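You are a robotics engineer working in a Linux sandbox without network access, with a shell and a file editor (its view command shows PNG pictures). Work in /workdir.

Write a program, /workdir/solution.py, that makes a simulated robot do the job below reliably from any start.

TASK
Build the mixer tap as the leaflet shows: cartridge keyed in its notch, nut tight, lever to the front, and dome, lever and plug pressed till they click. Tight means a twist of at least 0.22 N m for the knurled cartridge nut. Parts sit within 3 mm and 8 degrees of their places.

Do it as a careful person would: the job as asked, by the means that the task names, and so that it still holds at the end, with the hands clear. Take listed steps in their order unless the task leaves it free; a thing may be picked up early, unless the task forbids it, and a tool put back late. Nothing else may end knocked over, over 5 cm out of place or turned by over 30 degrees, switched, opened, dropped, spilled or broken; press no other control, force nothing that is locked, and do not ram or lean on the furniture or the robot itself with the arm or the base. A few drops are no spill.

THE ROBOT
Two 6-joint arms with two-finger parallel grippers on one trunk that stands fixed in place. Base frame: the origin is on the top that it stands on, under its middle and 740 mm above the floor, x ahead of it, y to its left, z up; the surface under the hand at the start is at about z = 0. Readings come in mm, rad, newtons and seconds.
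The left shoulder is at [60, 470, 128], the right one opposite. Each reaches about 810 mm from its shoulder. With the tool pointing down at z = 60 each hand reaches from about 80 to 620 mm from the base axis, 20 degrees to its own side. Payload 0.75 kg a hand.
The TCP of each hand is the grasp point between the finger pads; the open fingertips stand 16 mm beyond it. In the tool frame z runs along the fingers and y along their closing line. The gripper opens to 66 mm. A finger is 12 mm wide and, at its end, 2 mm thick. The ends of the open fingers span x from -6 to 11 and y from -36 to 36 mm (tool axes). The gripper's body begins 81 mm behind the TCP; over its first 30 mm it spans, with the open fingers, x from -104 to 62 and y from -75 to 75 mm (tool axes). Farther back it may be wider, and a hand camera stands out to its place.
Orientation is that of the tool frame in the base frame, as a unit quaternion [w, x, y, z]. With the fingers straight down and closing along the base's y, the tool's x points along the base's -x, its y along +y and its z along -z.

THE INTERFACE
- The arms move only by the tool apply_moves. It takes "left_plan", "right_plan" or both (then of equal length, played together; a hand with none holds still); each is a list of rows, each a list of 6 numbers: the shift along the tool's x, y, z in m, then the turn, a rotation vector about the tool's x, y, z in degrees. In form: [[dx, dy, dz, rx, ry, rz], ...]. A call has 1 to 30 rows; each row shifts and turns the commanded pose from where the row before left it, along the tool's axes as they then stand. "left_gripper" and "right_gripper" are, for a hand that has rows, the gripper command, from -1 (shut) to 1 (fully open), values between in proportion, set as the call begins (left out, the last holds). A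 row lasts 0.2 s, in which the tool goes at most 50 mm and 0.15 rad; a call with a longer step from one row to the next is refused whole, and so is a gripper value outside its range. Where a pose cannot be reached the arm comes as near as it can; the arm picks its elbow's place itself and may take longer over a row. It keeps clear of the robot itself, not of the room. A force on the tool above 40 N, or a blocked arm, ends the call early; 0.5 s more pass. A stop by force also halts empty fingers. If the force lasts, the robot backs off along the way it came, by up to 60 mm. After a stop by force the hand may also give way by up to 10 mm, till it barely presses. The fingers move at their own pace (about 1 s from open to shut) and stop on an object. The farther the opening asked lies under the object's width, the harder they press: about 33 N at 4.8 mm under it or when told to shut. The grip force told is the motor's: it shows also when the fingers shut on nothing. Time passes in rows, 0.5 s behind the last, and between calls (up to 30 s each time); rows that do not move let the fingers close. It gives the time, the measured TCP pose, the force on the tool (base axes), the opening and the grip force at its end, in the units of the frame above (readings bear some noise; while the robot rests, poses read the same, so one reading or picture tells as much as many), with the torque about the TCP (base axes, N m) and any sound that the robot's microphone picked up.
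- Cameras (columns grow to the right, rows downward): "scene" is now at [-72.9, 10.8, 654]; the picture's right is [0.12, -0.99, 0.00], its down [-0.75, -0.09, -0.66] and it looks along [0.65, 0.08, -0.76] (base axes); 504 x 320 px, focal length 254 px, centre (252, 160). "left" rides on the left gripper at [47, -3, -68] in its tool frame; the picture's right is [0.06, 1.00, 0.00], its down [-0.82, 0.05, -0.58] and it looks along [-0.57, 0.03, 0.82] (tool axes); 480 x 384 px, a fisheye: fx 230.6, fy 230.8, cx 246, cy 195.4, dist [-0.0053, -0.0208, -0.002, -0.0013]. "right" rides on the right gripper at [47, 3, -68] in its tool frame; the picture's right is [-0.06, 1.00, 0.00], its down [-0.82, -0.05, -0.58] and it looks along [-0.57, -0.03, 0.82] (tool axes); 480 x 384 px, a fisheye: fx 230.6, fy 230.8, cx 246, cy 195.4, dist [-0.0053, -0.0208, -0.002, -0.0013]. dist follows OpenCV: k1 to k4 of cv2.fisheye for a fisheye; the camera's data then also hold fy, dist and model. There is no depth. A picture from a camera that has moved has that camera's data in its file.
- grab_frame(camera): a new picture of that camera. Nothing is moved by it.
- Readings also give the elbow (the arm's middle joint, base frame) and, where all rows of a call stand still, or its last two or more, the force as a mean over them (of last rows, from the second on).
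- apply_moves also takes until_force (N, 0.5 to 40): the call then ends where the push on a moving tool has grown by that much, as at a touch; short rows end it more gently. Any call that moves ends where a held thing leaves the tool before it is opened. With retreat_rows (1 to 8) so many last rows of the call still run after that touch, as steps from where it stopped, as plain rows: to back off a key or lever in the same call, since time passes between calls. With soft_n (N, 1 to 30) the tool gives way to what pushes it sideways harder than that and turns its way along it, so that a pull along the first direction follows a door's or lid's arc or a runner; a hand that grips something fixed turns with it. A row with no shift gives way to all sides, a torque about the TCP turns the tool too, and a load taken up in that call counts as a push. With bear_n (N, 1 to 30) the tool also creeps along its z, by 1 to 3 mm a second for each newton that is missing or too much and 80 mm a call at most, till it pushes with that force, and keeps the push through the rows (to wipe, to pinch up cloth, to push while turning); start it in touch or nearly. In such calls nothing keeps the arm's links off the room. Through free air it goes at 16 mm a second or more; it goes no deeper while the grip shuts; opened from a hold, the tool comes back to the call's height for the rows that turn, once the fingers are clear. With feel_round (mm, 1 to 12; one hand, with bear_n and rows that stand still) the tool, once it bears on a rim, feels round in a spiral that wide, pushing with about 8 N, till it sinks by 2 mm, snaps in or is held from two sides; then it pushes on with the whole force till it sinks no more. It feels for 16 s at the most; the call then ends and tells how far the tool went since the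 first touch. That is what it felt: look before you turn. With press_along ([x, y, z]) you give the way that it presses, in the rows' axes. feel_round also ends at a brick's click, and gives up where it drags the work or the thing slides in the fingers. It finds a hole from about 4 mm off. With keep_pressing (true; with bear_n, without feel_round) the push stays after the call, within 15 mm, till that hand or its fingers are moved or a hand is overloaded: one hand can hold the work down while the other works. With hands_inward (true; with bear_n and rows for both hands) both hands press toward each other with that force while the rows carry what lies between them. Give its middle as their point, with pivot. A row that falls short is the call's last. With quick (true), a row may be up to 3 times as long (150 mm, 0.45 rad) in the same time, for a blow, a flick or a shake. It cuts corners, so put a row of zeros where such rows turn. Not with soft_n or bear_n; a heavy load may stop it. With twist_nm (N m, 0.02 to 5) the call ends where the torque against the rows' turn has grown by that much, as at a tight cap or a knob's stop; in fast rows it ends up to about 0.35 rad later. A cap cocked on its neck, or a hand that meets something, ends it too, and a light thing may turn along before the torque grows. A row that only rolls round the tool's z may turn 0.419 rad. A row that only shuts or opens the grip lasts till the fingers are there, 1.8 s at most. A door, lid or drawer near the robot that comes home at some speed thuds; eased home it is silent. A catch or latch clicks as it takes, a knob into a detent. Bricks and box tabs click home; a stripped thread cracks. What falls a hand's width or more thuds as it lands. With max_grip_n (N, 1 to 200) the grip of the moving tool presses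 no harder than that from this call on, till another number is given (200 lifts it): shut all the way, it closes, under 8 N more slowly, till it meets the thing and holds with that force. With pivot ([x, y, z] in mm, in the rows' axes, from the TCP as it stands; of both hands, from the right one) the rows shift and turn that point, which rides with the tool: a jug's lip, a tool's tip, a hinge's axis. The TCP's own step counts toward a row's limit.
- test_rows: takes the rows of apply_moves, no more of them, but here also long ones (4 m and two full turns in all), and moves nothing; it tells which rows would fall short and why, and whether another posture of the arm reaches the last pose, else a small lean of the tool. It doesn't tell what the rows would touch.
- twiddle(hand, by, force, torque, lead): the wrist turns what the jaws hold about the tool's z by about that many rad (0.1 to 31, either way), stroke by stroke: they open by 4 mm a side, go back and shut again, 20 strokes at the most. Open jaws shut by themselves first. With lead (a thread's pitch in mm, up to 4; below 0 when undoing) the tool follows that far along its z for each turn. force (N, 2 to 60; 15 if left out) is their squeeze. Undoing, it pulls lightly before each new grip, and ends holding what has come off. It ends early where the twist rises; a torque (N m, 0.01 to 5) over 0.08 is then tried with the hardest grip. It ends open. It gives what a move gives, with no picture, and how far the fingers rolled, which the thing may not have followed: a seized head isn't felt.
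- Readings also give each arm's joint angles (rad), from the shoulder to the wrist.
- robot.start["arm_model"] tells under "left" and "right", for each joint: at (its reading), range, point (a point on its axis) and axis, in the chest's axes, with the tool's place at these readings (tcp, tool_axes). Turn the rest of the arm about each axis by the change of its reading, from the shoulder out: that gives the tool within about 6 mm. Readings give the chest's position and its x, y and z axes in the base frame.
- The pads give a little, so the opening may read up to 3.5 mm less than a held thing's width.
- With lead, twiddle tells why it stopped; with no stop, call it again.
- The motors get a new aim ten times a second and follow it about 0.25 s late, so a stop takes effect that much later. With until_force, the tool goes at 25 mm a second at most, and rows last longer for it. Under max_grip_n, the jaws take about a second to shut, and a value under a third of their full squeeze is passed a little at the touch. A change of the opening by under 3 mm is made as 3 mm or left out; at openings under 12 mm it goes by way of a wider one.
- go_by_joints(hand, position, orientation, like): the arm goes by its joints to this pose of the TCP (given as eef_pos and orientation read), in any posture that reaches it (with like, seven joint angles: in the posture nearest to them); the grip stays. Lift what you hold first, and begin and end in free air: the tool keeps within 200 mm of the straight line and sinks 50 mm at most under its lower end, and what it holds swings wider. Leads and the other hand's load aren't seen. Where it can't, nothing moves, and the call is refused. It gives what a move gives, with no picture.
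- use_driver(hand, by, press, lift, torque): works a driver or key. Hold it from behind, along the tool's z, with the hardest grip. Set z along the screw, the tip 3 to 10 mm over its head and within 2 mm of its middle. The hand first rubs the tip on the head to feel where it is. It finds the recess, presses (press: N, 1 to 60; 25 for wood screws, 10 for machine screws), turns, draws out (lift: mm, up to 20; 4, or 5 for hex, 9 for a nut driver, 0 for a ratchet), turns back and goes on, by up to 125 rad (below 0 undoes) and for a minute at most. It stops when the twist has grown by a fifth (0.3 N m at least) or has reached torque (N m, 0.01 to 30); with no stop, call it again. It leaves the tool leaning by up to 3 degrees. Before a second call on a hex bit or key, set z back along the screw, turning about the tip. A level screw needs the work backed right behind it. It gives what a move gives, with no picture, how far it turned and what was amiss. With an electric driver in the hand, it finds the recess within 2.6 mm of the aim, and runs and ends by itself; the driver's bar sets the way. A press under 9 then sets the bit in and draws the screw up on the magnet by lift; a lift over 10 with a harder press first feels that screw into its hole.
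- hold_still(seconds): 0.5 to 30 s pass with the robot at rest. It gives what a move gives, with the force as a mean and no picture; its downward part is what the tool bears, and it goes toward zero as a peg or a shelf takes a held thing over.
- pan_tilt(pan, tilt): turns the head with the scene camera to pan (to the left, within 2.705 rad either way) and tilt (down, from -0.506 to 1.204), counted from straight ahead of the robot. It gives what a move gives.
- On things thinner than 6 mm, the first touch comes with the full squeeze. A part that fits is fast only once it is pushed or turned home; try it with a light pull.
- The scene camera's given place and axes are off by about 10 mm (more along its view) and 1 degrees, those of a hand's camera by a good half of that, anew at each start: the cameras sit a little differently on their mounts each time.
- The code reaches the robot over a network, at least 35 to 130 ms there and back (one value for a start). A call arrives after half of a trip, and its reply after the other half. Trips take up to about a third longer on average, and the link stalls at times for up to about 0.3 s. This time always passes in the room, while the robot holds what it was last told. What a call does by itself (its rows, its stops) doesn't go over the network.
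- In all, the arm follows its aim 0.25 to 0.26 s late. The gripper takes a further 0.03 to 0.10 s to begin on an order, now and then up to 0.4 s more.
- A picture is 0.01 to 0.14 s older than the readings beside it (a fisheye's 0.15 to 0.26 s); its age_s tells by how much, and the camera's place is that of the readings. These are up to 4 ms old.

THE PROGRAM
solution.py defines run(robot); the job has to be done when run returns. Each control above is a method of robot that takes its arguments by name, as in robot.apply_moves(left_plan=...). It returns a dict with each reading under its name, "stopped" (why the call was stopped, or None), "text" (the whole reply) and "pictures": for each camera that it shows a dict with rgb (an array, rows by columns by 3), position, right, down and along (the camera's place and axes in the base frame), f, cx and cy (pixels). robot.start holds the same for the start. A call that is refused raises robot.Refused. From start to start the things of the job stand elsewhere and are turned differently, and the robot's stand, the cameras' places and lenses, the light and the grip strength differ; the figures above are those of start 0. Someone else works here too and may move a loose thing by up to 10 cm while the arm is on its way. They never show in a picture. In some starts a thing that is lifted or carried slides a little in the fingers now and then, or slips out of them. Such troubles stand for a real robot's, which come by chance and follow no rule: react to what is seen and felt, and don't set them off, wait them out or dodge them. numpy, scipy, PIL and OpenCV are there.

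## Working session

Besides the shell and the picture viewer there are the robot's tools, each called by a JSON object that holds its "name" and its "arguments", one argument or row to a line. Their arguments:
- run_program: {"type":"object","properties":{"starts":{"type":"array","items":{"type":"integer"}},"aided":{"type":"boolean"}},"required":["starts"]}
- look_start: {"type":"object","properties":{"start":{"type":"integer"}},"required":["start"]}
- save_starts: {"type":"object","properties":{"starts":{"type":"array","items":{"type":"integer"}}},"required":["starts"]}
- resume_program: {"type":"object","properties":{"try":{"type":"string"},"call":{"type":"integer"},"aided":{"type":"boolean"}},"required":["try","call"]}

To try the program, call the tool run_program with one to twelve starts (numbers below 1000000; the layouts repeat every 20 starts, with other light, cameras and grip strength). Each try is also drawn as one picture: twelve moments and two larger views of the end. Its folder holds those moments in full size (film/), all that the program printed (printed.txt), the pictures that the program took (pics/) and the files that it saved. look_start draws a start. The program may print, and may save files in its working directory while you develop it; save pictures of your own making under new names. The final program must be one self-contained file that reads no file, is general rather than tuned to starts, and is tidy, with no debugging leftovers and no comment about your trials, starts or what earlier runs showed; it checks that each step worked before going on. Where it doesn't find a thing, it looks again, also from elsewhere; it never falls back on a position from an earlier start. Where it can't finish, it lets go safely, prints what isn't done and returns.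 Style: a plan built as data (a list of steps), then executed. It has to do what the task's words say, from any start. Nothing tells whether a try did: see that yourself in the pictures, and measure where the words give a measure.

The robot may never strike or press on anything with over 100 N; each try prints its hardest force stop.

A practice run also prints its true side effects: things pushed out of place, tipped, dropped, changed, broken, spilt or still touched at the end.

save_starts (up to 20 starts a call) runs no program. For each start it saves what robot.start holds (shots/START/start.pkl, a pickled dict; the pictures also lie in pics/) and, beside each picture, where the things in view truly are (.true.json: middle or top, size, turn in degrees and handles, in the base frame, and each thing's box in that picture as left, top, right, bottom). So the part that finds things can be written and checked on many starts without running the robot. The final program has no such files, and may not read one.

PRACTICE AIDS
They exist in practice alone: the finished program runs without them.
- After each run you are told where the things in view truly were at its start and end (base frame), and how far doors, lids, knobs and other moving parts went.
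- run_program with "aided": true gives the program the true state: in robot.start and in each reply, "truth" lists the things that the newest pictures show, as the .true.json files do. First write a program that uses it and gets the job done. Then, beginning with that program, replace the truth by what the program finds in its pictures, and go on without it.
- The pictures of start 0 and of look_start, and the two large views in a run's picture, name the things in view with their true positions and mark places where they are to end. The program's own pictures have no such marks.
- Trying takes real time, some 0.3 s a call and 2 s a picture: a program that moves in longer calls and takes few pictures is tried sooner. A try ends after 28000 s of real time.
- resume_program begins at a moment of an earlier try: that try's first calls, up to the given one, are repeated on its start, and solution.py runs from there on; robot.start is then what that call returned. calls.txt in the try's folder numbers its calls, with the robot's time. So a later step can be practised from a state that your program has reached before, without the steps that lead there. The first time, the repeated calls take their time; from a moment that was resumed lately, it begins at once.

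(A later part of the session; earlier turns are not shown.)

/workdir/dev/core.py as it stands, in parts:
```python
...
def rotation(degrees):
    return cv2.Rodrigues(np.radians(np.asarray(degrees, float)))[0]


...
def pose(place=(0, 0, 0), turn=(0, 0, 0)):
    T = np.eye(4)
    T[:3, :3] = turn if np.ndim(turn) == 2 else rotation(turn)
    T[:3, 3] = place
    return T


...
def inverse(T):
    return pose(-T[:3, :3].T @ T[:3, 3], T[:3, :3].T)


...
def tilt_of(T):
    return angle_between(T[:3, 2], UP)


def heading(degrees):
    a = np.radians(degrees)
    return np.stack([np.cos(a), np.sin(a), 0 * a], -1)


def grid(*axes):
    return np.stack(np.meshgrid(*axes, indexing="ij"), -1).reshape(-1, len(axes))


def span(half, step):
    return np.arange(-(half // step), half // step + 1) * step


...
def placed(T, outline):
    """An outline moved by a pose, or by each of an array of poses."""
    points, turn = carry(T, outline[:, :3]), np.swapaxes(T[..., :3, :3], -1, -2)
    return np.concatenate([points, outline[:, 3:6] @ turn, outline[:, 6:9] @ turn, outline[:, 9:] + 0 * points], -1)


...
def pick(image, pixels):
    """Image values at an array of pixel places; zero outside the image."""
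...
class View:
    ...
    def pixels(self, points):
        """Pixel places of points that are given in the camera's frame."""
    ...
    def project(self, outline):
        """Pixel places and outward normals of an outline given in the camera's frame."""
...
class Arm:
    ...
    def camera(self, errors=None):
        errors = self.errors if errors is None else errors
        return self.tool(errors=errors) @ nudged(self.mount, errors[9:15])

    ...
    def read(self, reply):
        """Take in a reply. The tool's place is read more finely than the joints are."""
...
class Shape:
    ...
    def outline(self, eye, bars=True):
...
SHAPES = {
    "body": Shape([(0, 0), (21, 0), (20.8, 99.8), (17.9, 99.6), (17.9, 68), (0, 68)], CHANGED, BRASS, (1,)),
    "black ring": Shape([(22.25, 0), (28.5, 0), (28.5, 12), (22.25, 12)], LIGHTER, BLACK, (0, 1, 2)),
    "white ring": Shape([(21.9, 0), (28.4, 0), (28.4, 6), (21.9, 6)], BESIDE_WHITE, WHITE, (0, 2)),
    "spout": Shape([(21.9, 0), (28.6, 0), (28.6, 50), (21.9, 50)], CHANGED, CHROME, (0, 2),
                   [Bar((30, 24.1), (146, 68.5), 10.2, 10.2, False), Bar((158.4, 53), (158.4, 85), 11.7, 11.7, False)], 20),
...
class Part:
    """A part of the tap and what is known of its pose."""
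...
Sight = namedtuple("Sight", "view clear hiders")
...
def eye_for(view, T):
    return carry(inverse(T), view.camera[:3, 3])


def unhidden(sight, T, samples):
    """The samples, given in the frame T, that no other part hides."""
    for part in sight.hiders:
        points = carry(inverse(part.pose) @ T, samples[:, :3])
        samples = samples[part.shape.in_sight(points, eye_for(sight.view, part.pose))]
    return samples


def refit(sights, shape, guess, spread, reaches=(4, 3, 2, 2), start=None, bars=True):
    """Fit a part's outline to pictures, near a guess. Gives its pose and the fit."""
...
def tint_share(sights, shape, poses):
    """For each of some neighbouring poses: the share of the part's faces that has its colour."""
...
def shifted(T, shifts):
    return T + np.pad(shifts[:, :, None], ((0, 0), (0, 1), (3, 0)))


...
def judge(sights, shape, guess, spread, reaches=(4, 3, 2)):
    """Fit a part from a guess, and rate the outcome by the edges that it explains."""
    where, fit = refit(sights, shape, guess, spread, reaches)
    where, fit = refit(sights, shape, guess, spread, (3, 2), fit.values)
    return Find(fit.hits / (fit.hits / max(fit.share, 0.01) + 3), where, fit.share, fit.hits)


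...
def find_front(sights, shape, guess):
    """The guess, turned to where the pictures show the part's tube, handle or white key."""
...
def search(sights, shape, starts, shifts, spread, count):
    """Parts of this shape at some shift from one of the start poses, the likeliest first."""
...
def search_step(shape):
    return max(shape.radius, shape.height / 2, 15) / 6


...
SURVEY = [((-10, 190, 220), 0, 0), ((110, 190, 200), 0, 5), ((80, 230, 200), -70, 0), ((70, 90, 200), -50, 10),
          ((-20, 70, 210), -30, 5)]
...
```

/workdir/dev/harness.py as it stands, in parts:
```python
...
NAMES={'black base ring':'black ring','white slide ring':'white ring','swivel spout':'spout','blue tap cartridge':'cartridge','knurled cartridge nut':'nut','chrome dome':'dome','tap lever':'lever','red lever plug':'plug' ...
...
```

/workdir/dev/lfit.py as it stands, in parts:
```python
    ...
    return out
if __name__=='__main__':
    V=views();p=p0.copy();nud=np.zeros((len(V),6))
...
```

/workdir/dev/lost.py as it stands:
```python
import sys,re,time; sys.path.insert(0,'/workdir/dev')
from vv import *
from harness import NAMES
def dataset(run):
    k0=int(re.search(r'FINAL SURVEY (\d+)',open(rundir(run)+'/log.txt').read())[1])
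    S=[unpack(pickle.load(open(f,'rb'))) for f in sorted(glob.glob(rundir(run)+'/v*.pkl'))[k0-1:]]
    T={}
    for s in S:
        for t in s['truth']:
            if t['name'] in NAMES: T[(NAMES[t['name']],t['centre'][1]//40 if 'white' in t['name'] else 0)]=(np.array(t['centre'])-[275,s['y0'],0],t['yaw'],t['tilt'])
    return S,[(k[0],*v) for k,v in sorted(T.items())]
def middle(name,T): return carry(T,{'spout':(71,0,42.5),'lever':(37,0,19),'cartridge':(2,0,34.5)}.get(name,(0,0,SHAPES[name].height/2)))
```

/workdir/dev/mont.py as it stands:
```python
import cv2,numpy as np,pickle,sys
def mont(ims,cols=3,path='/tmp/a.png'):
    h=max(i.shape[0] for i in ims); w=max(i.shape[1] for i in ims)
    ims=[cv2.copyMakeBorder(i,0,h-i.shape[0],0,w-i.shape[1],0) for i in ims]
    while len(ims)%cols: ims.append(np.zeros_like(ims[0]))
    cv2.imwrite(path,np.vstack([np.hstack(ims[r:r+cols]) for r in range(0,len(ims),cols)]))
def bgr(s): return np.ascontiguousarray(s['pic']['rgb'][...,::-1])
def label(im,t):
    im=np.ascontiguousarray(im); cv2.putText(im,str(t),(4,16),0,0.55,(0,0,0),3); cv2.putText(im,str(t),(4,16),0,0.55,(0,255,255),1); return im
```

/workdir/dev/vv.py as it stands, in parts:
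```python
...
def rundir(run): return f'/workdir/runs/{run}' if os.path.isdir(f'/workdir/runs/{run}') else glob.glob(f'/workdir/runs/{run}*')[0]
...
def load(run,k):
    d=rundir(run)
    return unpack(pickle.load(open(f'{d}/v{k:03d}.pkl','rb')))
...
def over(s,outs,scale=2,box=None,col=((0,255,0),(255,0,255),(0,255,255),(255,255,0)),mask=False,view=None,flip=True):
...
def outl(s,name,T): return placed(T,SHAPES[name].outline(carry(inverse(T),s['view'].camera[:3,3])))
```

{"name": "run_program", "arguments": {
  "starts": [0,1,4,6,12,16],
  "aided": true
}}

```text
start 0: the program ran to its end; ended at 355 s after 266 calls; force stops 1, the hardest at 49 N; side effects: mx button on the floor; picture: runs/036_start0/film.png
truly, at the start (base frame, mm): black base ring middle [245.0, 145.0, 26.0], turned -90.0 degrees; white slide ring middle [245.0, 240.0, 23.0], turned -90.0 degrees; white slide ring middle [330.0, 200.0, 23.0], turned -90.0 degrees; swivel spout middle [420.0, 187.0, 60.0], turned 90.0 degrees; blue tap cartridge middle [244.0, -116.0, 47.0], turned -55.0 degrees; knurled cartridge nut middle [245.0, -210.0, 22.0], turned -90.0 degrees; chrome dome middle [330.0, -125.0, 35.0], turned -90.0 degrees; tap lever middle [420.0, -93.0, 37.0], turned 0.0 degrees; red lever plug middle [341.0, -234.0, 19.0], turned -95.0 degrees; tap body middle [275.0, 10.0, 68.0], turned -90.0 degrees; tap parts board middle [330.0, 10.0, 28.0], turned -90.0 degrees; mixer tap leaflet middle [619.0, -17.0, 133.0], turned -78.0 degrees; folded blue t-shirt middle [391.0, -447.0, 29.0], turned -89.0 degrees; blue work t-shirt middle [378.0, 479.0, 54.0], its own corners (two of the hem, then the upper outer ends) [[467.0, 449.0, 2.0], [418.0, 468.0,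 1.0], [481.0, 540.0, 16.0], [451.0, 522.0, 5.0]], the middle of its top edge [349.0, 484.0, 98.0], 10% lying open; folded blue t-shirt middle [397.0, -443.0, 9.0], turned -91.0 degrees
truly, at the end (base frame, mm): black base ring middle [263.0, 58.0, 30.0], turned -111.0 degrees; white slide ring middle [243.0, 241.0, 23.0], turned -92.0 degrees; white slide ring middle [330.0, 200.0, 23.0], turned -90.0 degrees; swivel spout middle [330.0, 138.0, 37.0], turned 125.0 degrees; blue tap cartridge middle [243.0, -116.0, 47.0], turned -50.0 degrees; knurled cartridge nut middle [247.0, -124.0, 64.0], turned -97.0 degrees; chrome dome middle [329.0, -249.0, 35.0], turned -18.0 degrees; tap lever middle [291.0, -95.0, 31.0], turned -117.0 degrees; tap body middle [275.0, 10.0, 68.0], turned -90.0 degrees; tap parts board middle [330.0, 10.0, 28.0], turned -90.0 degrees; blue work t-shirt middle [378.0, 479.0, 54.0], its own corners (two of the hem, then the upper outer ends) [[467.0, 449.0, 2.0], [418.0, 468.0, 1.0], [481.0, 540.0, 16.0], [451.0, 522.0, 5.0]], the middle of its top edge [349.0, 484.0, 98.0], 10% lying open; mixer tap leaflet middle [619.0, -17.0, 133.0], turned -78.0 degrees; folded blue t-shirt middle [397.0, -443.0, 9.0], turned -91.0 degrees; folded blue t-shirt middle [391.0, -447.0, 29.0], turned -89.0 degrees

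start 1: the program ran to its end; ended at 402 s after 298 calls; force stops 0; side effects: mx spout was dropped, not set down; mx nut was dropped, not set down; mx lever was dropped, not set down; picture: runs/036_start1/film.png
truly, at the start (base frame, mm): black base ring middle [245.0, 145.0, 26.0], turned -90.0 degrees; white slide ring middle [245.0, 240.0, 23.0], turned -90.0 degrees; white slide ring middle [330.0, 200.0, 23.0], turned -90.0 degrees; swivel spout middle [420.0, 187.0, 60.0], turned 90.0 degrees; blue tap cartridge middle [244.0, -116.0, 47.0], turned -55.0 degrees; knurled cartridge nut middle [227.0, -204.0, 22.0], turned 39.0 degrees; chrome dome middle [330.0, -125.0, 35.0], turned -90.0 degrees; tap lever middle [420.0, -93.0, 37.0], turned 0.0 degrees; red lever plug middle [330.0, -215.0, 19.0], turned -90.0 degrees; tap body middle [275.0, 10.0, 68.0], turned -90.0 degrees; tap parts board middle [330.0, 10.0, 28.0], turned -90.0 degrees; mixer tap leaflet middle [602.0, 69.0, 133.0], turned -94.0 degrees; folded blue t-shirt middle [391.0, -447.0, 29.0], turned -89.0 degrees; folded blue t-shirt middle [397.0, -443.0, 9.0], turned -91.0 degrees; blue work t-shirt middle [378.0, 479.0, 54.0], its own corners (two of the hem, then the upper outer ends) [[467.0, 449.0, 2.0], [418.0, 468.0, 1.0], [481.0, 540.0, 16.0], [451.0, 522.0, 5.0]], the middle of its top edge [349.0, 484.0, 98.0], 10% lying open
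truly, at the end (base frame, mm): black base ring middle [252.0, 93.0, 25.0], turned -99.0 degrees; white slide ring middle [245.0, 240.0, 23.0], turned -90.0 degrees; white slide ring middle [330.0, 203.0, 23.0], turned -85.0 degrees; swivel spout middle [344.0, 173.0, 38.0], turned 95.0 degrees; blue tap cartridge middle [274.0, -171.0, 28.0], turned 53.0 degrees; knurled cartridge nut middle [266.0, -42.0, 34.0], turned -59.0 degrees; chrome dome middle [479.0, -84.0, 33.0], turned 176.0 degrees; tap lever middle [199.0, -63.0, 27.0], turned 28.0 degrees; tap body middle [275.0, 10.0, 68.0], turned -90.0 degrees; tap parts board middle [330.0, 10.0, 28.0], turned -90.0 degrees; blue work t-shirt middle [378.0, 479.0, 54.0], its own corners (two of the hem, then the upper outer ends) [[467.0, 449.0, 2.0], [418.0, 468.0, 1.0], [481.0, 540.0, 16.0], [451.0, 522.0, 5.0]], the middle of its top edge [349.0, 484.0, 98.0], 10% lying open; mixer tap leaflet middle [602.0, 69.0, 133.0], turned -94.0 degrees

start 4: the program ran to its end; ended at 428 s after 319 calls; force stops 0; side effects: mx cartridge was dropped, not set down; mx lever was dropped, not set down; mx nut was dropped, not set down; mx spout was dropped, not set down; picture: runs/036_start4/film.png
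truly, at the start (base frame, mm): black base ring middle [245.0, 95.0, 26.0], turned -90.0 degrees; white slide ring middle [245.0, 190.0, 23.0], turned -90.0 degrees; white slide ring middle [330.0, 150.0, 23.0], turned -90.0 degrees; swivel spout middle [420.0, 137.0, 60.0], turned 90.0 degrees; blue tap cartridge middle [233.0, -144.0, 47.0], turned -167.0 degrees; knurled cartridge nut middle [245.0, -260.0, 22.0], turned -90.0 degrees; chrome dome middle [320.0, -158.0, 35.0], turned -52.0 degrees; tap lever middle [420.0, -143.0, 37.0], turned 0.0 degrees; red lever plug middle [335.0, -246.0, 19.0], turned 59.0 degrees; tap body middle [275.0, -40.0, 68.0], turned -90.0 degrees; tap parts board middle [330.0, -40.0, 28.0], turned -90.0 degrees; mixer tap leaflet middle [640.0, -6.0, 133.0], turned -88.0 degrees; folded blue t-shirt middle [391.0, -497.0, 29.0], turned -89.0 degrees; folded blue t-shirt middle [397.0, -493.0, 9.0], turned -91.0 degrees; blue work t-shirt middle [378.0, 429.0, 54.0], its own corners (two of the hem, then the upper outer ends) [[467.0, 399.0, 2.0], [418.0, 418.0, 1.0], [481.0, 490.0, 16.0], [451.0, 472.0, 5.0]], the middle of its top edge [348.0, 434.0, 98.0], 10% lying open
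truly, at the end (base frame, mm): black base ring middle [266.0, 54.0, 25.0], turned -107.0 degrees; white slide ring middle [245.0, 193.0, 23.0], turned -95.0 degrees; white slide ring middle [292.0, 56.0, 30.0], turned -129.0 degrees; swivel spout middle [323.0, 80.0, 33.0], turned 147.0 degrees; blue tap cartridge middle [149.0, -132.0, 16.0], turned -49.0 degrees; knurled cartridge nut middle [321.0, -117.0, 35.0], turned 11.0 degrees; chrome dome middle [268.0, -189.0, 35.0], turned -51.0 degrees; tap lever middle [291.0, -72.0, 35.0], turned -59.0 degrees; red lever plug middle [334.0, -127.0, 19.0], turned 134.0 degrees; tap body middle [275.0, -40.0, 68.0], turned -90.0 degrees; tap parts board middle [330.0, -40.0, 28.0], turned -90.0 degrees; blue work t-shirt middle [378.0, 429.0, 54.0], its own corners (two of the hem, then the upper outer ends) [[467.0, 399.0, 2.0], [418.0, 418.0, 1.0], [481.0, 490.0, 16.0], [451.0, 472.0, 5.0]], the middle of its top edge [348.0, 434.0, 98.0], 10% lying open; mixer tap leaflet middle [640.0, -6.0, 133.0], turned -88.0 degrees; folded blue t-shirt middle [397.0, -493.0, 9.0], turned -91.0 degrees; folded blue t-shirt middle [391.0, -497.0, 29.0], turned -89.0 degrees

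start 6: the program ran to its end; ended at 461 s after 324 calls; force stops 0; side effects: mx lever was dropped, not set down; mx nut was dropped, not set down; mx cartridge was dropped, not set down; picture: runs/036_start6/film.png
truly, at the start (base frame, mm): black base ring middle [245.0, 145.0, 26.0], turned -90.0 degrees; white slide ring middle [245.0, 240.0, 23.0], turned -90.0 degrees; white slide ring middle [330.0, 200.0, 23.0], turned -90.0 degrees; swivel spout middle [425.0, 219.0, 52.0], turned -103.0 degrees; blue tap cartridge middle [244.0, -116.0, 47.0], turned -55.0 degrees; knurled cartridge nut middle [252.0, -218.0, 22.0], turned -166.0 degrees; chrome dome middle [330.0, -125.0, 35.0], turned -90.0 degrees; tap lever middle [420.0, -93.0, 38.0], turned 0.0 degrees; red lever plug middle [330.0, -215.0, 19.0], turned -90.0 degrees; tap body middle [275.0, 10.0, 68.0], turned -90.0 degrees; tap parts board middle [330.0, 10.0, 28.0], turned -90.0 degrees; mixer tap leaflet middle [615.0, -27.0, 133.0], turned -92.0 degrees; folded blue t-shirt middle [391.0, -447.0, 29.0], turned -89.0 degrees; blue work t-shirt middle [378.0, 479.0, 54.0], its own corners (two of the hem, then the upper outer ends) [[467.0, 449.0, 2.0], [418.0, 468.0, 1.0], [481.0, 540.0, 16.0], [451.0, 522.0, 5.0]], the middle of its top edge [349.0, 484.0, 98.0], 10% lying open; folded blue t-shirt middle [397.0, -443.0, 9.0], turned -91.0 degrees
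truly, at the end (base frame, mm):

start 12: the program ran to its end; ended at 436 s after 299 calls; force stops 0; side effects: mx nut was dropped, not set down; mx spout was dropped, not set down; mx lever was dropped, not set down; picture: runs/036_start12/film.png
truly, at the start (base frame, mm): black base ring middle [245.0, 195.0, 26.0], turned -90.0 degrees; white slide ring middle [245.0, 290.0, 23.0], turned -90.0 degrees; white slide ring middle [330.0, 250.0, 23.0], turned -90.0 degrees; swivel spout middle [420.0, 237.0, 60.0], turned 90.0 degrees; blue tap cartridge middle [244.0, -66.0, 47.0], turned -55.0 degrees; knurled cartridge nut middle [245.0, -160.0, 22.0], turned -90.0 degrees; chrome dome middle [330.0, -75.0, 35.0], turned -90.0 degrees; tap lever middle [420.0, -43.0, 37.0], turned 0.0 degrees; red lever plug middle [336.0, -159.0, 19.0], turned 77.0 degrees; tap body middle [275.0, 60.0, 68.0], turned -90.0 degrees; tap parts board middle [330.0, 60.0, 28.0], turned -90.0 degrees; mixer tap leaflet middle [591.0, 21.0, 133.0], turned -95.0 degrees; folded blue t-shirt middle [391.0, -397.0, 29.0], turned -89.0 degrees; folded blue t-shirt middle [397.0, -393.0, 9.0], turned -91.0 degrees; blue work t-shirt middle [378.0, 529.0, 54.0], its own corners (two of the hem, then the upper outer ends) [[467.0, 499.0, 2.0], [418.0, 518.0, 1.0], [481.0, 590.0, 16.0], [451.0, 572.0, 5.0]], the middle of its top edge [349.0, 534.0, 98.0], 10% lying open
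truly, at the end (base frame, mm): black base ring middle [225.0, 134.0, 25.0], turned 117.0 degrees; white slide ring middle [247.0, 292.0, 25.0], turned -99.0 degrees; white slide ring middle [286.0, 227.0, 19.0], turned -85.0 degrees; swivel spout middle [299.0, 184.0, 46.0], turned 88.0 degrees; blue tap cartridge middle [195.0, -51.0, 28.0], turned -127.0 degrees; knurled cartridge nut middle [273.0, -116.0, 22.0], turned -72.0 degrees; chrome dome middle [462.0, -124.0, 40.0], turned -164.0 degrees; tap lever middle [304.0, 8.0, 34.0], turned -53.0 degrees; red lever plug middle [132.0, 12.0, 7.0], turned 53.0 degrees; tap body middle [275.0, 60.0, 68.0], turned -90.0 degrees; tap parts board middle [330.0, 60.0, 28.0], turned -90.0 degrees; folded blue t-shirt middle [391.0, -397.0, 29.0], turned -89.0 degrees; folded blue t-shirt middle [397.0, -393.0, 9.0], turned -91.0 degrees

start 16: the program ran to its end; ended at 411 s after 297 calls; force stops 0; side effects: none; picture: runs/036_start16/film.png
truly, at the start (base frame, mm): black base ring middle [245.0, 95.0, 26.0], turned -90.0 degrees; white slide ring middle [245.0, 190.0, 23.0], turned -90.0 degrees; white slide ring middle [330.0, 150.0, 23.0], turned -90.0 degrees; swivel spout middle [420.0, 137.0, 60.0], turned 90.0 degrees; blue tap cartridge middle [244.0, -166.0, 47.0], turned -55.0 degrees; knurled cartridge nut middle [245.0, -260.0, 22.0], turned -90.0 degrees; chrome dome middle [330.0, -175.0, 35.0], turned -90.0 degrees; tap lever middle [420.0, -125.0, 31.0], turned -159.0 degrees; red lever plug middle [324.0, -280.0, 19.0], turned 50.0 degrees; tap body middle [275.0, -40.0, 68.0], turned -90.0 degrees; tap parts board middle [330.0, -40.0, 28.0], turned -90.0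 degrees; mixer tap leaflet middle [636.0, 37.0, 133.0], turned -82.0 degrees; blue work t-shirt middle [378.0, 429.0, 54.0], its own corners (two of the hem, then the upper outer ends) [[467.0, 399.0, 2.0], [418.0, 418.0, 1.0], [481.0, 490.0, 16.0], [451.0, 472.0, 5.0]], the middle of its top edge [348.0, 434.0, 98.0], 10% lying open; folded blue t-shirt middle [391.0, -497.0, 29.0], turned -89.0 degrees; folded blue t-shirt middle [397.0, -493.0, 9.0], turned -91.0 degrees
truly, at the end (base frame, mm): black base ring middle [254.0, 48.0, 28.0], turned -92.0 degrees; white slide ring middle [243.0, 193.0, 23.0], turned -86.0 degrees; white slide ring middle [291.0, 77.0, 32.0], turned -93.0 degrees; swivel spout middle [318.0, 81.0, 33.0], turned 151.0 degrees; blue tap cartridge middle [229.0, -216.0, 47.0], turned -67.0 degrees; knurled cartridge nut middle [241.0, -163.0, 22.0], turned 138.0 degrees; chrome dome middle [315.0, -143.0, 35.0], turned -80.0 degrees; tap lever middle [389.0, -126.0, 31.0], turned -159.0 degrees; red lever plug middle [187.0, -151.0, 9.0], turned -105.0 degrees; tap body middle [275.0, -40.0, 68.0], turned -90.0 degrees; tap parts board middle [330.0, -40.0, 28.0], turned -90.0 degrees; blue work t-shirt middle [378.0, 429.0, 54.0], its own corners (two of the hem, then the upper outer ends) [[467.0, 399.0, 2.0], [418.0, 418.0, 1.0], [481.0, 490.0, 16.0], [451.0, 472.0, 5.0]], the middle of its top edge [348.0, 434.0, 98.0], 10% lying open; folded blue t-shirt middle [397.0, -493.0, 9.0], turned -91.0 degrees; folded blue t-shirt middle [391.0, -497.0, 29.0], turned -89.0 degrees
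```

```bash
cd /workdir; cat > dev/cases.py <<'E'
"""Cases of dropped parts: close views and truth."""
import sys,re,time; sys.path.insert(0,'/workdir/dev')
from vv import *
from harness import NAMES
from lost import middle
RUNS=['036_start%d'%k for k in (0,1,4,6,12,16)]
def cases(run):
    log=open(rundir(run)+'/log.txt').read()
    k0=int(re.search(r'FINAL SURVEY (\d+)',log)[1])
    st=[(m[1],int(m[2]),np.array(eval(m[3]))) for m in re.finditer(r'STUDY ([a-z ]+) (\d+) (\[.*\])',log)]
    tour=[load(run,k) for k in range(k0,st[0][1])]
    out=[]
    for (name,k,mid),(_,k2,_) in zip(st,st[1:]):
        S=[load(run,j) for j in range(k,k2)]
        ts=[t for s in S+tour for t in s['truth'] if NAMES.get(t['name'])==name]
        y0=tour[0]['y0']
        if not ts or not S: continue
        t=min(ts,key=lambda t:np.linalg.norm(np.array(t['centre'])-[275,y0,0]-mid))
        out.append(dict(run=run,name=name,k=k,mid=mid,S=S,centre=np.array(t['centre'])-[275,y0,0],tilt=t['tilt'],yaw=t['yaw']))
    return tour,out
def wrong(c,T):
    e=np.linalg.norm(middle(c['name'],T)-c['centre']);dt=abs(tilt_of(T)-c['tilt'])
    if SHAPES[c['name']].reversible: dt=min(dt,abs(180-tilt_of(T)-c['tilt']))
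    return e,dt
def right(c,T):
    e,dt=wrong(c,T);return e<(6 if c['name'] in('spout','lever') else 3.5) and dt<12
def known(s): return [Part(n,T) for n,T in s['parts']]
E
cat > /tmp/s.py <<'E'
import sys; sys.path.insert(0,'/workdir/dev')
from cases import *
ims=[]
for r in RUNS:
    tour,cs=cases(r)
    for c in cs:
        print(r,c['name'],c['k'],len(c['S']),c['centre'],c['tilt'],c['yaw'],c['mid'])
        s=c['S'][len(c['S'])//2]
        im=over(s,[],1,box=(c['mid'],85));ims.append(label(cv2.resize(im,(170,170)),f"{r[9:]} {c['name'][:5]} {c['tilt']}"))
mont(ims,8)
E
python /tmp/s.py
```

```text
036_start0 black ring 71 3 [-12.  48.  30.] 0 -111.0 [-15.  48.  30.]
036_start0 spout 74 3 [ 55. 128.  37.] 20 125.0 [96. 65. 36.]
036_start0 nut 77 3 [ -28. -134.   64.] 50 -97.0 [ -33. -132.   67.]
036_start0 dome 80 3 [  54. -259.   35.] 0 -18.0 [  55. -262.   31.]
036_start0 lever 83 3 [  16. -105.   31.] 0 -117.0 [  51. -122.   27.]
036_start1 black ring 82 3 [-23.  83.  25.] 16 -99.0 [-19.  80.  20.]
036_start1 white ring 85 3 [ 55. 193.  23.] 2 -85.0 [ 61. 189.  22.]
036_start1 spout 88 3 [ 69. 163.  38.] 90 95.0 [74. 87. 40.]
036_start1 cartridge 91 3 [  -1. -181.   28.] 90 53.0 [   1. -176.   33.]
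036_start1 nut 94 3 [ -9. -52.  34.] 180 -59.0 [-11. -57.  34.]
036_start1 dome 97 1 [204. -94.  33.] 93 176.0 [206. -96.  32.]
036_start1 lever 98 3 [-76. -73.  27.] 93 28.0 [-94. -38.  26.]
036_start4 black ring 80 3 [-9. 94. 25.] 16 -107.0 [-7. 98. 19.]
036_start4 white ring 83 3 [17. 96. 30.] 15 -129.0 [16. 93. 24.]
036_start4 spout 86 3 [ 48. 120.  33.] 90 147.0 [110.  79.  33.]
036_start4 cartridge 89 3 [-126.  -92.   16.] 90 -49.0 [-131.  -97.   13.]
036_start4 nut 92 3 [ 46. -77.  35.] 177 11.0 [ 40. -81.  33.]
036_start4 dome 95 3 [  -7. -149.   35.] 0 -51.0 [ -12. -147.   29.]
036_start4 lever 98 3 [ 16. -32.  35.] 22 -59.0 [ 50. -13.  39.]
036_start4 plug 101 3 [ 59. -87.  19.] 1 134.0 [ 64. -88.  16.]
036_start6 black ring 85 3 [-30. 135.  26.] 0 -90.0 [-27. 134.  28.]
036_start6 white ring 88 3 [ 55. 190.  23.] 0 -90.0 [ 58. 185.  17.]
036_start6 spout 91 3 [150. 209.  52.] 3 -103.0 [161. 279.  49.]
036_start6 cartridge 94 3 [ -45. -128.   47.] 0 -73.0 [ -46. -132.   52.]
036_start6 nut 97 3 [-143. -244.   10.] 180 142.0 [-138. -246.   15.]
036_start6 dome 100 3 [ 171. -226.   41.] 90 166.0 [ 166. -228.   40.]
036_start6 lever 103 3 [  9. -46.  38.] 90 -120.0 [ 44. -70.  41.]
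036_start6 plug 106 3 [ 46. -85.  19.] 180 33.0 [ 48. -84.  23.]
036_start12 black ring 74 3 [-50.  74.  25.] 164 117.0 [-54.  78.  25.]
036_start12 white ring 77 3 [-28. 232.  25.] 4 -99.0 [-28. 227.  24.]
036_start12 white ring 80 3 [ 11. 167.  19.] 9 -85.0 [ 12. 170.  20.]
036_start12 spout 83 3 [ 24. 124.  46.] 90 88.0 [27. 55. 51.]
036_start12 cartridge 86 3 [ -80. -111.   28.] 90 -127.0 [ -78. -110.   25.]
036_start12 nut 89 3 [  -2. -176.   22.] 0 -72.0 [  -8. -170.   25.]
036_start12 dome 92 3 [ 187. -184.   40.] 87 -164.0 [ 192. -179.   44.]
036_start12 lever 95 3 [ 29. -52.  34.] 25 -53.0 [ 60. -26.  32.]
036_start12 plug 98 3 [-143.  -48.    7.] 180 53.0 [-139.  -50.    6.]
036_start16 black ring 75 3 [-21.  88.  28.] 4 -92.0 [-23.  89.  33.]
036_start16 white ring 78 3 [ 16. 117.  32.] 38 -93.0 [ 16. 121.  34.]
036_start16 spout 81 3 [ 43. 121.  33.] 90 151.0 [106.  90.  29.]
036_start16 cartridge 84 3 [ -46. -176.   47.] 0 -67.0 [ -47. -181.   52.]
036_start16 nut 87 3 [ -34. -123.   22.] 0 138.0 [ -38. -126.   17.]
036_start16 dome 90 3 [  40. -103.   35.] 0 -80.0 [  34. -107.   35.]
036_start16 lever 93 3 [114. -86.  31.] 0 -159.0 [ 126. -119.   29.]
036_start16 plug 96 3 [ -88. -111.    9.] 65 -105.0 [ -94. -113.   11.]
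```

View /tmp/a.png

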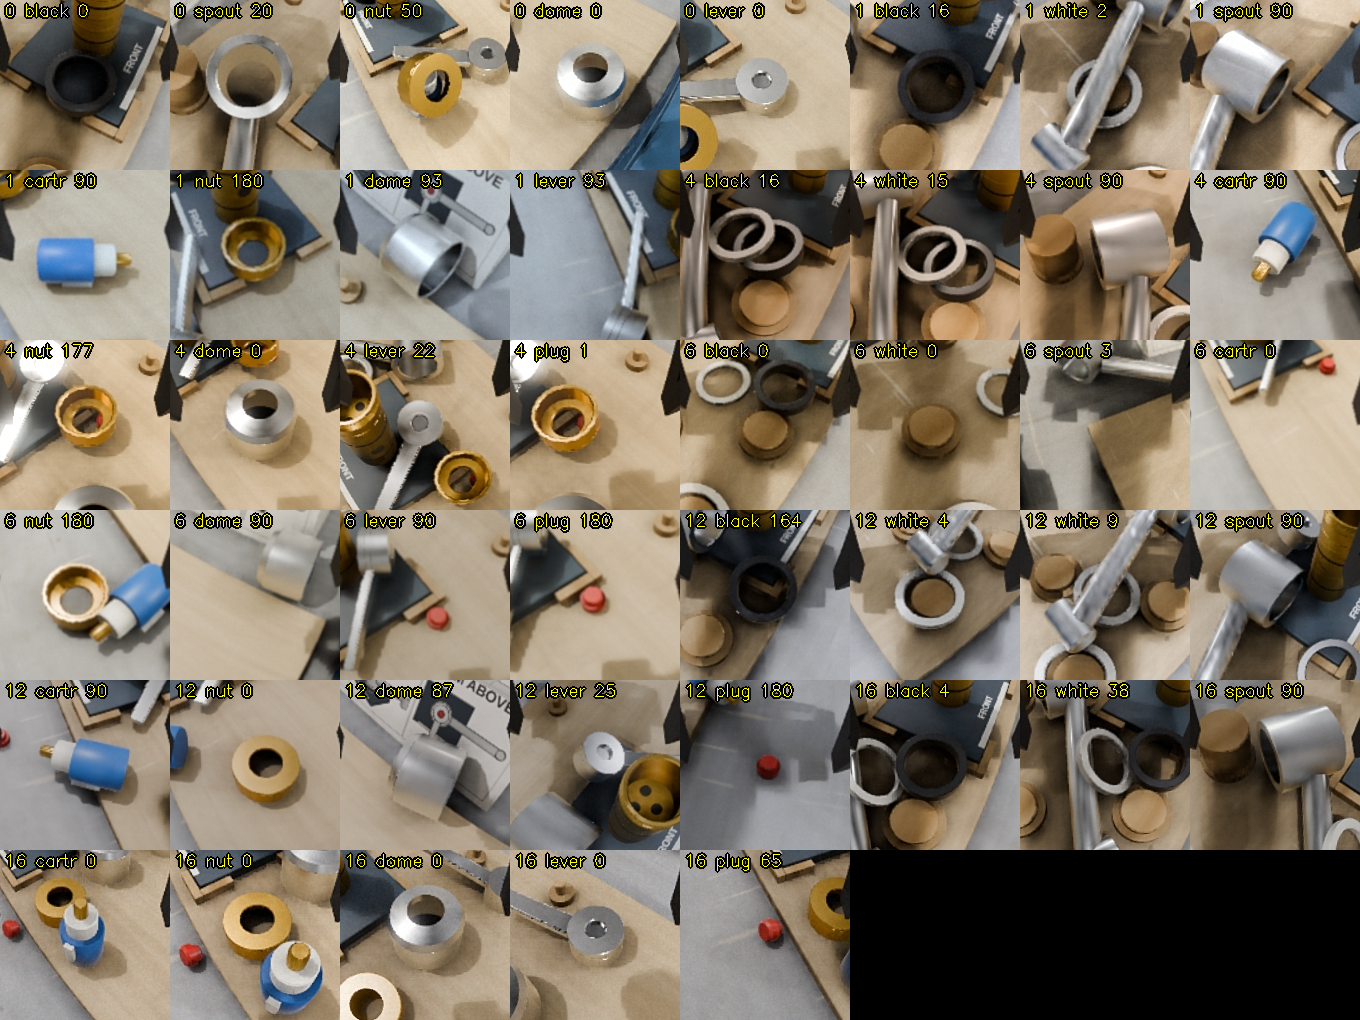

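```bash
cd /workdir; cat > dev/ns.py <<'E'
from cases import *
import core
S_=5.0;GAIN=1.0
def grain(view,blur):
    g=view.__dict__.setdefault('grains',{})
    if blur not in g:
        if 0 not in g:
            d=((cv2.Sobel(view.rgb,-1,1,0)+1j*cv2.Sobel(view.rgb,-1,0,1))**2).sum(-1)/64
            d=d/(abs(d)+S_**2)*view.clear
            g[0]=np.dstack([d.real,d.imag]).astype(np.float32)
        f=cv2.GaussianBlur(g[0],(0,0),blur)*max(blur*GAIN,1)
        g[blur]=f/np.maximum(np.linalg.norm(f,axis=-1,keepdims=True),1)
    return g[blur]
def sweep(sights,shape,start,shifts,tol,bars=False):
    total,weights=0,0
    for sight in sights:
        view=sight.view;eye=eye_for(view,start)
        o=unhidden(sight,start,shape.outline(eye,bars));o=o[::len(o)//50+1]
        o=placed(inverse(view.camera)@start,o)
        x,y=view.project(o)[1].T
        places=view.pixels((o[:,:3]+(shifts@view.camera[:3,:3])[:,None]).astype(np.float32))
        blur=2**(round(2*np.log2(max(tol*view.focal[0]/np.linalg.norm(eye),1)))/2)
        w=pick(sight.clear,places)
        total+=((pick(grain(view,blur),places)*np.stack([x*x-y*y,2*x*y],-1)).sum(-1)*w).sum(1)
        weights+=w.sum(1)+0.2*len(o)+1
    return total/weights
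def turns_for(shape):
    tilts = np.linspace(0, 180, 9)[:5 if shape.reversible else 9]
    return [rotation(tilt * axis) for tilt in tilts
             for axis in heading(np.linspace(0, 360, 1 + int(15.5 * np.sin(np.radians(tilt))), endpoint=False))]
def coarse(sights,shape,mid,tolf=0.6,tintw=0.5,reach=(3,3,4)):
    step=search_step(shape);shifts=step*grid(*[span(r,1) for r in reach]);out=[]
    for turn in turns_for(shape):
        start=pose(mid,turn)@pose(-shape.middle)
        m=sweep(sights,shape,start,shifts,tolf*step)
        top=np.argsort(-m)[:12];poses=shifted(start,shifts[top]);t=tint_share(sights,shape,poses)
        k=np.argmax(m[top]*(tintw+t));out.append((m[top][k]*(tintw+t[k]),m[top][k],t[k],poses[k]))
    return sorted(out,key=lambda e:-e[0])
def finish(sights,shape,guess,reaches=(8,6,4,3,2)):
    spread=np.diag([5.0,5,5,12,12,12])**2
    if shape.bars: guess=find_front(sights,shape,refit(sights,shape,guess,spread,reaches,bars=False)[0]);reaches=(6,4,3,2)
    return judge(sights,shape,guess,spread,reaches)
def sights_for(c):
    return [Sight(s['view'],s['view'].clear,[p for p in known(s) if p.name=='body']) for s in c['S']]
E
cat > /tmp/s.py <<'E'
import sys; sys.path.insert(0,'/workdir/dev')
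from ns import *
from multiprocessing import Pool
cv2.setNumThreads(1)
def work(r):
    tour,cs=cases(r);res=[]
    for c in cs:
        sh=SHAPES[c['name']];si=sights_for(c);t0=time.time()
        mids=[c['mid']]
        if c['name']=='lever' and c['tilt']>30: mids=[c['centre']+37*h for h in heading(np.arange(0,360,45))]
        co=sorted([e for m in mids for e in coarse(si,sh,m)],key=lambda e:-e[0]);t1=time.time()
        fs=[finish(si,sh,e[3]) for e in co[:16]];t2=time.time()
        ok=[right(c,f.pose) for f in fs]
        good=max([f for f,o in zip(fs,ok) if o],key=lambda f:f.merit,default=None);bad=max([f.merit for f,o in zip(fs,ok) if not o],default=0)
        print(r[4:],c['name'].ljust(10),c['tilt'],'first',ok.index(True) if any(ok) else None,'n',sum(ok),'good',good and round(good.merit,2),'bad',round(bad,2),'coarse',np.round(co[0][1:3],2),np.round([t1-t0,t2-t1],1),flush=True)
        res.append(((r,c['k']),good and good.pose))
    return res
if __name__=='__main__':
    with Pool(2) as p: R=dict(sum(p.map(work,RUNS,1),[]))
    pickle.dump(R,open('/workdir/dev/true036.pkl','wb'))
E
OMP_NUM_THREADS=1 python /tmp/s.py | sort
```

```text
start0 black ring 0 first 0 n 3 good 0.53 bad 0.33 coarse [0.66 0.81] [0.4 0.3]
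start0 dome       0 first 0 n 7 good 0.67 bad 0.22 coarse [0.58 0.89] [0.6 0.4]
start0 lever      0 first 0 n 8 good 0.59 bad 0.45 coarse [0.52 0.89] [0.7 2.1]
start0 nut        50 first 0 n 5 good 0.69 bad 0.36 coarse [0.59 0.9 ] [0.6 0.3]
start0 spout      20 first 1 n 3 good 0.68 bad 0.54 coarse [0.61 0.86] [0.6 2.9]
start1 black ring 16 first 0 n 7 good 0.49 bad 0.39 coarse [0.68 0.69] [0.4 0.3]
start1 cartridge  90 first 1 n 5 good 0.57 bad 0.38 coarse [0.42 0.77] [0.7 0.8]
start1 dome       93 first None n 0 good None bad 0.37 coarse [0.47 0.83] [0.2 0.1]
start1 lever      93 first None n 0 good None bad 0.55 coarse [0.31 0.85] [4.6 2. ]
start1 nut        180 first 0 n 7 good 0.59 bad 0.4 coarse [0.71 0.81] [0.6 0.4]
start1 spout      90 first None n 0 good None bad 0.52 coarse [0.28 0.79] [0.6 2.9]
start1 white ring 2 first 13 n 2 good 0.46 bad 0.37 coarse [0.55 0.38] [0.3 0.3]
start12 black ring 164 first 0 n 7 good 0.5 bad 0.4 coarse [0.61 0.86] [0.4 0.4]
start12 cartridge  90 first 2 n 3 good 0.66 bad 0.39 coarse [0.38 0.79] [0.8 0.8]
start12 dome       87 first None n 0 good None bad 0.28 coarse [0.35 0.75] [0.6 0.4]
start12 lever      25 first 0 n 8 good 0.67 bad 0.53 coarse [0.5  0.89] [0.7 2.2]
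start12 nut        0 first 0 n 7 good 0.67 bad 0.31 coarse [0.73 0.54] [0.7 0.4]
start12 plug       180 first 3 n 7 good 0.52 bad 0.58 coarse [0.72 0.85] [0.5 0.3]
start12 spout      90 first None n 0 good None bad 0.47 coarse [0.29 0.74] [0.6 2.9]
start12 white ring 4 first 0 n 7 good 0.59 bad 0.33 coarse [0.67 0.48] [0.4 0.3]
start12 white ring 9 first 8 n 3 good 0.47 bad 0.33 coarse [0.52 0.34] [0.4 0.3]
start16 black ring 4 first 0 n 5 good 0.56 bad 0.33 coarse [0.68 0.88] [0.4 0.3]
start16 cartridge  0 first 1 n 1 good 0.66 bad 0.44 coarse [0.56 0.78] [0.7 0.8]
start16 dome       0 first 0 n 7 good 0.74 bad 0.26 coarse [0.55 0.88] [0.6 0.4]
start16 lever      0 first 0 n 9 good 0.68 bad 0.54 coarse [0.55 0.89] [0.6 2.1]
start16 nut        0 first 0 n 9 good 0.65 bad 0.28 coarse [0.78 0.58] [0.6 0.4]
start16 plug       65 first 11 n 1 good 0.65 bad 0.51 coarse [0.61 0.89] [0.5 0.3]
start16 spout      90 first 6 n 1 good 0.62 bad 0.49 coarse [0.26 0.63] [0.6 2.8]
start16 white ring 38 first 0 n 3 good 0.64 bad 0.36 coarse [0.67 0.62] [0.3 0.3]
start4 black ring 16 first 0 n 1 good 0.31 bad 0.24 coarse [0.41 0.43] [0.4 0.3]
start4 cartridge  90 first 0 n 4 good 0.59 bad 0.29 coarse [0.41 0.82] [0.8 0.8]
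start4 dome       0 first 0 n 7 good 0.72 bad 0.27 coarse [0.59 0.89] [0.6 0.4]
start4 lever      22 first 0 n 6 good 0.66 bad 0.52 coarse [0.55 0.6 ] [0.6 2.1]
start4 nut        177 first 0 n 6 good 0.62 bad 0.42 coarse [0.71 0.74] [0.7 0.4]
start4 plug       1 first None n 0 good None bad 0.39 coarse [0.35 0.27] [0.6 0.3]
start4 spout      90 first 1 n 2 good 0.58 bad 0.46 coarse [0.24 0.81] [0.6 2.9]
start4 white ring 15 first 0 n 5 good 0.6 bad 0.41 coarse [0.69 0.7 ] [0.4 0.3]
start6 black ring 0 first None n 0 good None bad 0.31 coarse [0.46 0.15] [0.4 0.4]
start6 cartridge  0 first None n 0 good None bad 0.19 coarse [0.19 0.  ] [0.7 0.8]
start6 dome       90 first None n 0 good None bad 0.17 coarse [0.28 0.71] [0.6 0.4]
start6 lever      90 first None n 0 good None bad 0.3 coarse [0.36 0.88] [4.7 2.1]
start6 nut        180 first 0 n 7 good 0.54 bad 0.36 coarse [0.72 0.56] [0.7 0.4]
start6 plug       180 first 3 n 7 good 0.54 bad 0.55 coarse [0.6  0.78] [0.6 0.3]
start6 spout      3 first None n 0 good None bad 0.19 coarse [0.17 0.66] [0.6 2.9]
start6 white ring 0 first None n 0 good None bad 0.25 coarse [0.62 0.  ] [0.4 0.3]
```

```bash
cd /workdir; cat > /tmp/s.py <<'E'
import sys; sys.path.insert(0,'/workdir/dev')
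from ns import *
ims=[]
for r,n in (('036_start1','spout'),('036_start12','spout'),('036_start16','spout'),('036_start12','dome')):
    c=[c for c in cases(r)[1] if c['name']==n][0];sh=SHAPES[n];si=sights_for(c)
    co=coarse(si,sh,c['mid'])
    fs=sorted([finish(si,sh,e[3]) for e in co[:16]],key=lambda f:-f.merit)
    print(r,n,[(round(e[1],2),round(tilt_of(e[3]))) for e in co[:8]],[(round(f.merit,2),np.round(wrong(c,f.pose)).tolist()) for f in fs[:5]])
    for s in c['S']: ims.append(cv2.resize(over(s,[outl(s,n,fs[0].pose)],2,box=(c['mid'],110)),(400,400)))
mont(ims,3)
E
python /tmp/s.py
```

```text
036_start1 spout [(np.float64(0.28), 90), (np.float64(0.29), 90), (np.float64(0.25), 68), (np.float64(0.24), 112), (np.float64(0.23), 135), (np.float64(0.23), 45), (np.float64(0.2), 113), (np.float64(0.19), 158)] [(np.float64(0.52), [111.0, 0.0]), (np.float64(0.49), [8.0, 0.0]), (np.float64(0.29), [76.0, 1.0]), (np.float64(0.25), [18.0, 76.0]), (np.float64(0.22), [85.0, 29.0])]
036_start12 spout [(np.float64(0.29), 112), (np.float64(0.25), 90), (np.float64(0.25), 90), (np.float64(0.26), 68), (np.float64(0.27), 135), (np.float64(0.24), 90), (np.float64(0.42), 90), (np.float64(0.24), 135)] [(np.float64(0.47), [136.0, 0.0]), (np.float64(0.45), [15.0, 0.0]), (np.float64(0.27), [123.0, 30.0]), (np.float64(0.25), [129.0, 45.0]), (np.float64(0.25), [86.0, 13.0])]
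036_start16 spout [(np.float64(0.26), 158), (np.float64(0.24), 90), (np.float64(0.35), 90), (np.float64(0.25), 135), (np.float64(0.2), 68), (np.float64(0.27), 45), (np.float64(0.33), 90), (np.float64(0.21), 67)] [(np.float64(0.62), [1.0, 0.0]), (np.float64(0.49), [53.0, 0.0]), (np.float64(0.25), [60.0, 41.0]), (np.float64(0.24), [46.0, 17.0]), (np.float64(0.24), [64.0, 61.0])]
036_start12 dome [(np.float64(0.35), 67), (np.float64(0.31), 67), (np.float64(0.32), 90), (np.float64(0.26), 45), (np.float64(0.28), 45), (np.float64(0.28), 90), (np.float64(0.3), 68), (np.float64(0.26), 45)] [(np.float64(0.28), [6.0, 34.0]), (np.float64(0.24), [16.0, 6.0]), (np.float64(0.23), [6.0, 17.0]), (np.float64(0.23), [15.0, 17.0]), (np.float64(0.21), [11.0, 62.0])]
```

View /tmp/a.png

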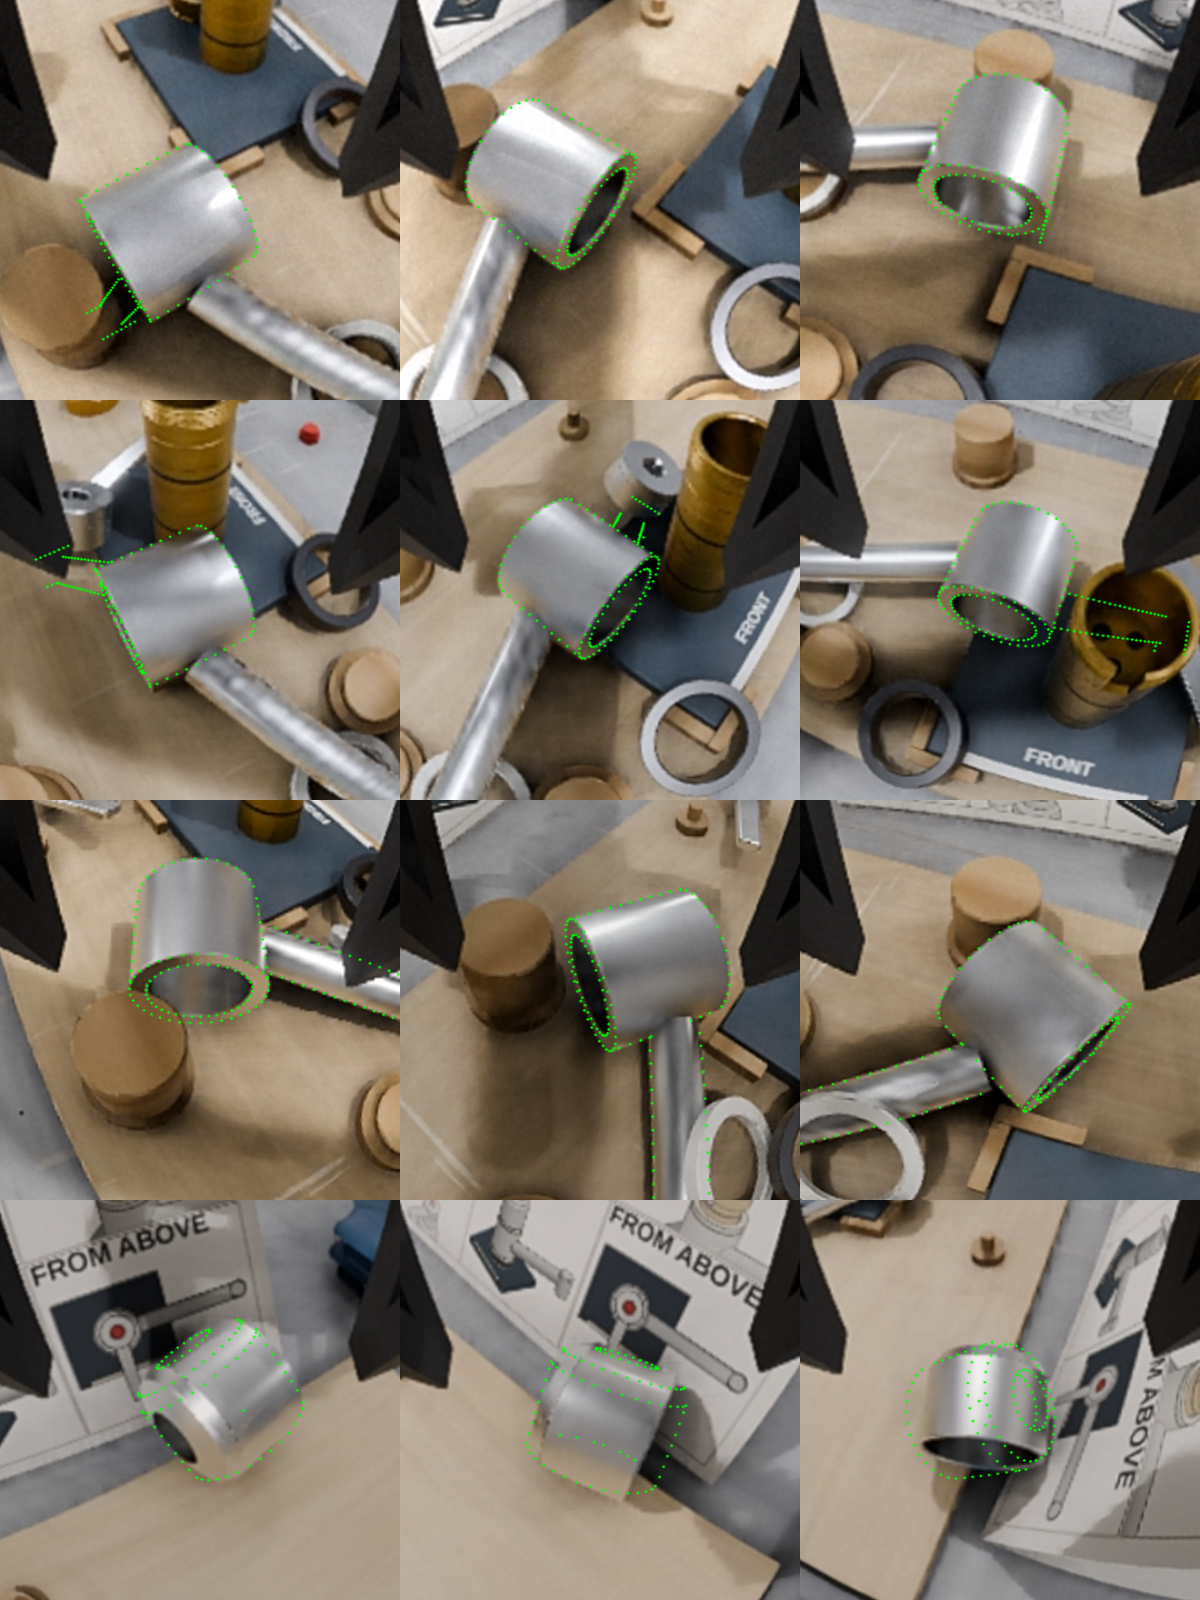

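```bash
cd /workdir; cat > /tmp/s.py <<'E'
import sys; sys.path.insert(0,'/workdir/dev')
from ns import *
ims=[]
for r,n in (('036_start12','dome'),('036_start1','dome'),('036_start6','dome')):
    c=[c for c in cases(r)[1] if c['name']==n][0];sh=SHAPES[n];si=sights_for(c)
    sp=np.diag([1.0,1,1,4,4,4])**2
    P=[pose(c['centre'],rotation(c['tilt']*h))@pose(-sh.middle) for h in heading(np.arange(0,360,6))]
    m=[sweep(si,sh,p,np.zeros((1,3)),2.)[0] for p in P];p=P[np.argmax(m)]
    f=judge(si,sh,p,sp);print(r,np.round(max(m),2),[round(sweep(si,sh,f.pose,np.zeros((1,3)),t)[0],2) for t in (1,2,3,4)],f.merit,wrong(c,f.pose),tint_share(si,sh,f.pose[None]),c['mid']-c['centre'])
    for s in (c['S']*3)[:3]: ims.append(cv2.resize(over(s,[outl(s,n,f.pose)],2,box=(c['mid'],90)),(400,400)))
mont(ims,3)
E
python /tmp/s.py
```

```text
036_start12 0.41 [np.float64(0.44), np.float64(0.42), np.float64(0.38), np.float64(0.3)] 0.5699133351491891 (np.float64(0.24873325734120152), np.float64(0.18746178446772888)) [0.41] [5. 5. 4.]
036_start1 0.51 [np.float64(0.58), np.float64(0.61), np.float64(0.58), np.float64(0.5)] 0.5255702519476336 (np.float64(0.4998898493060403), np.float64(0.29896139741464367)) [0.] [ 2. -2. -1.]
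036_start6 0.15 [np.float64(0.08), np.float64(0.13), np.float64(0.15), np.float64(0.19)] 0.0627882346750783 (np.float64(1.0381235755832738), np.float64(0.4646444033466821)) [0.] [-5. -2. -1.]
```

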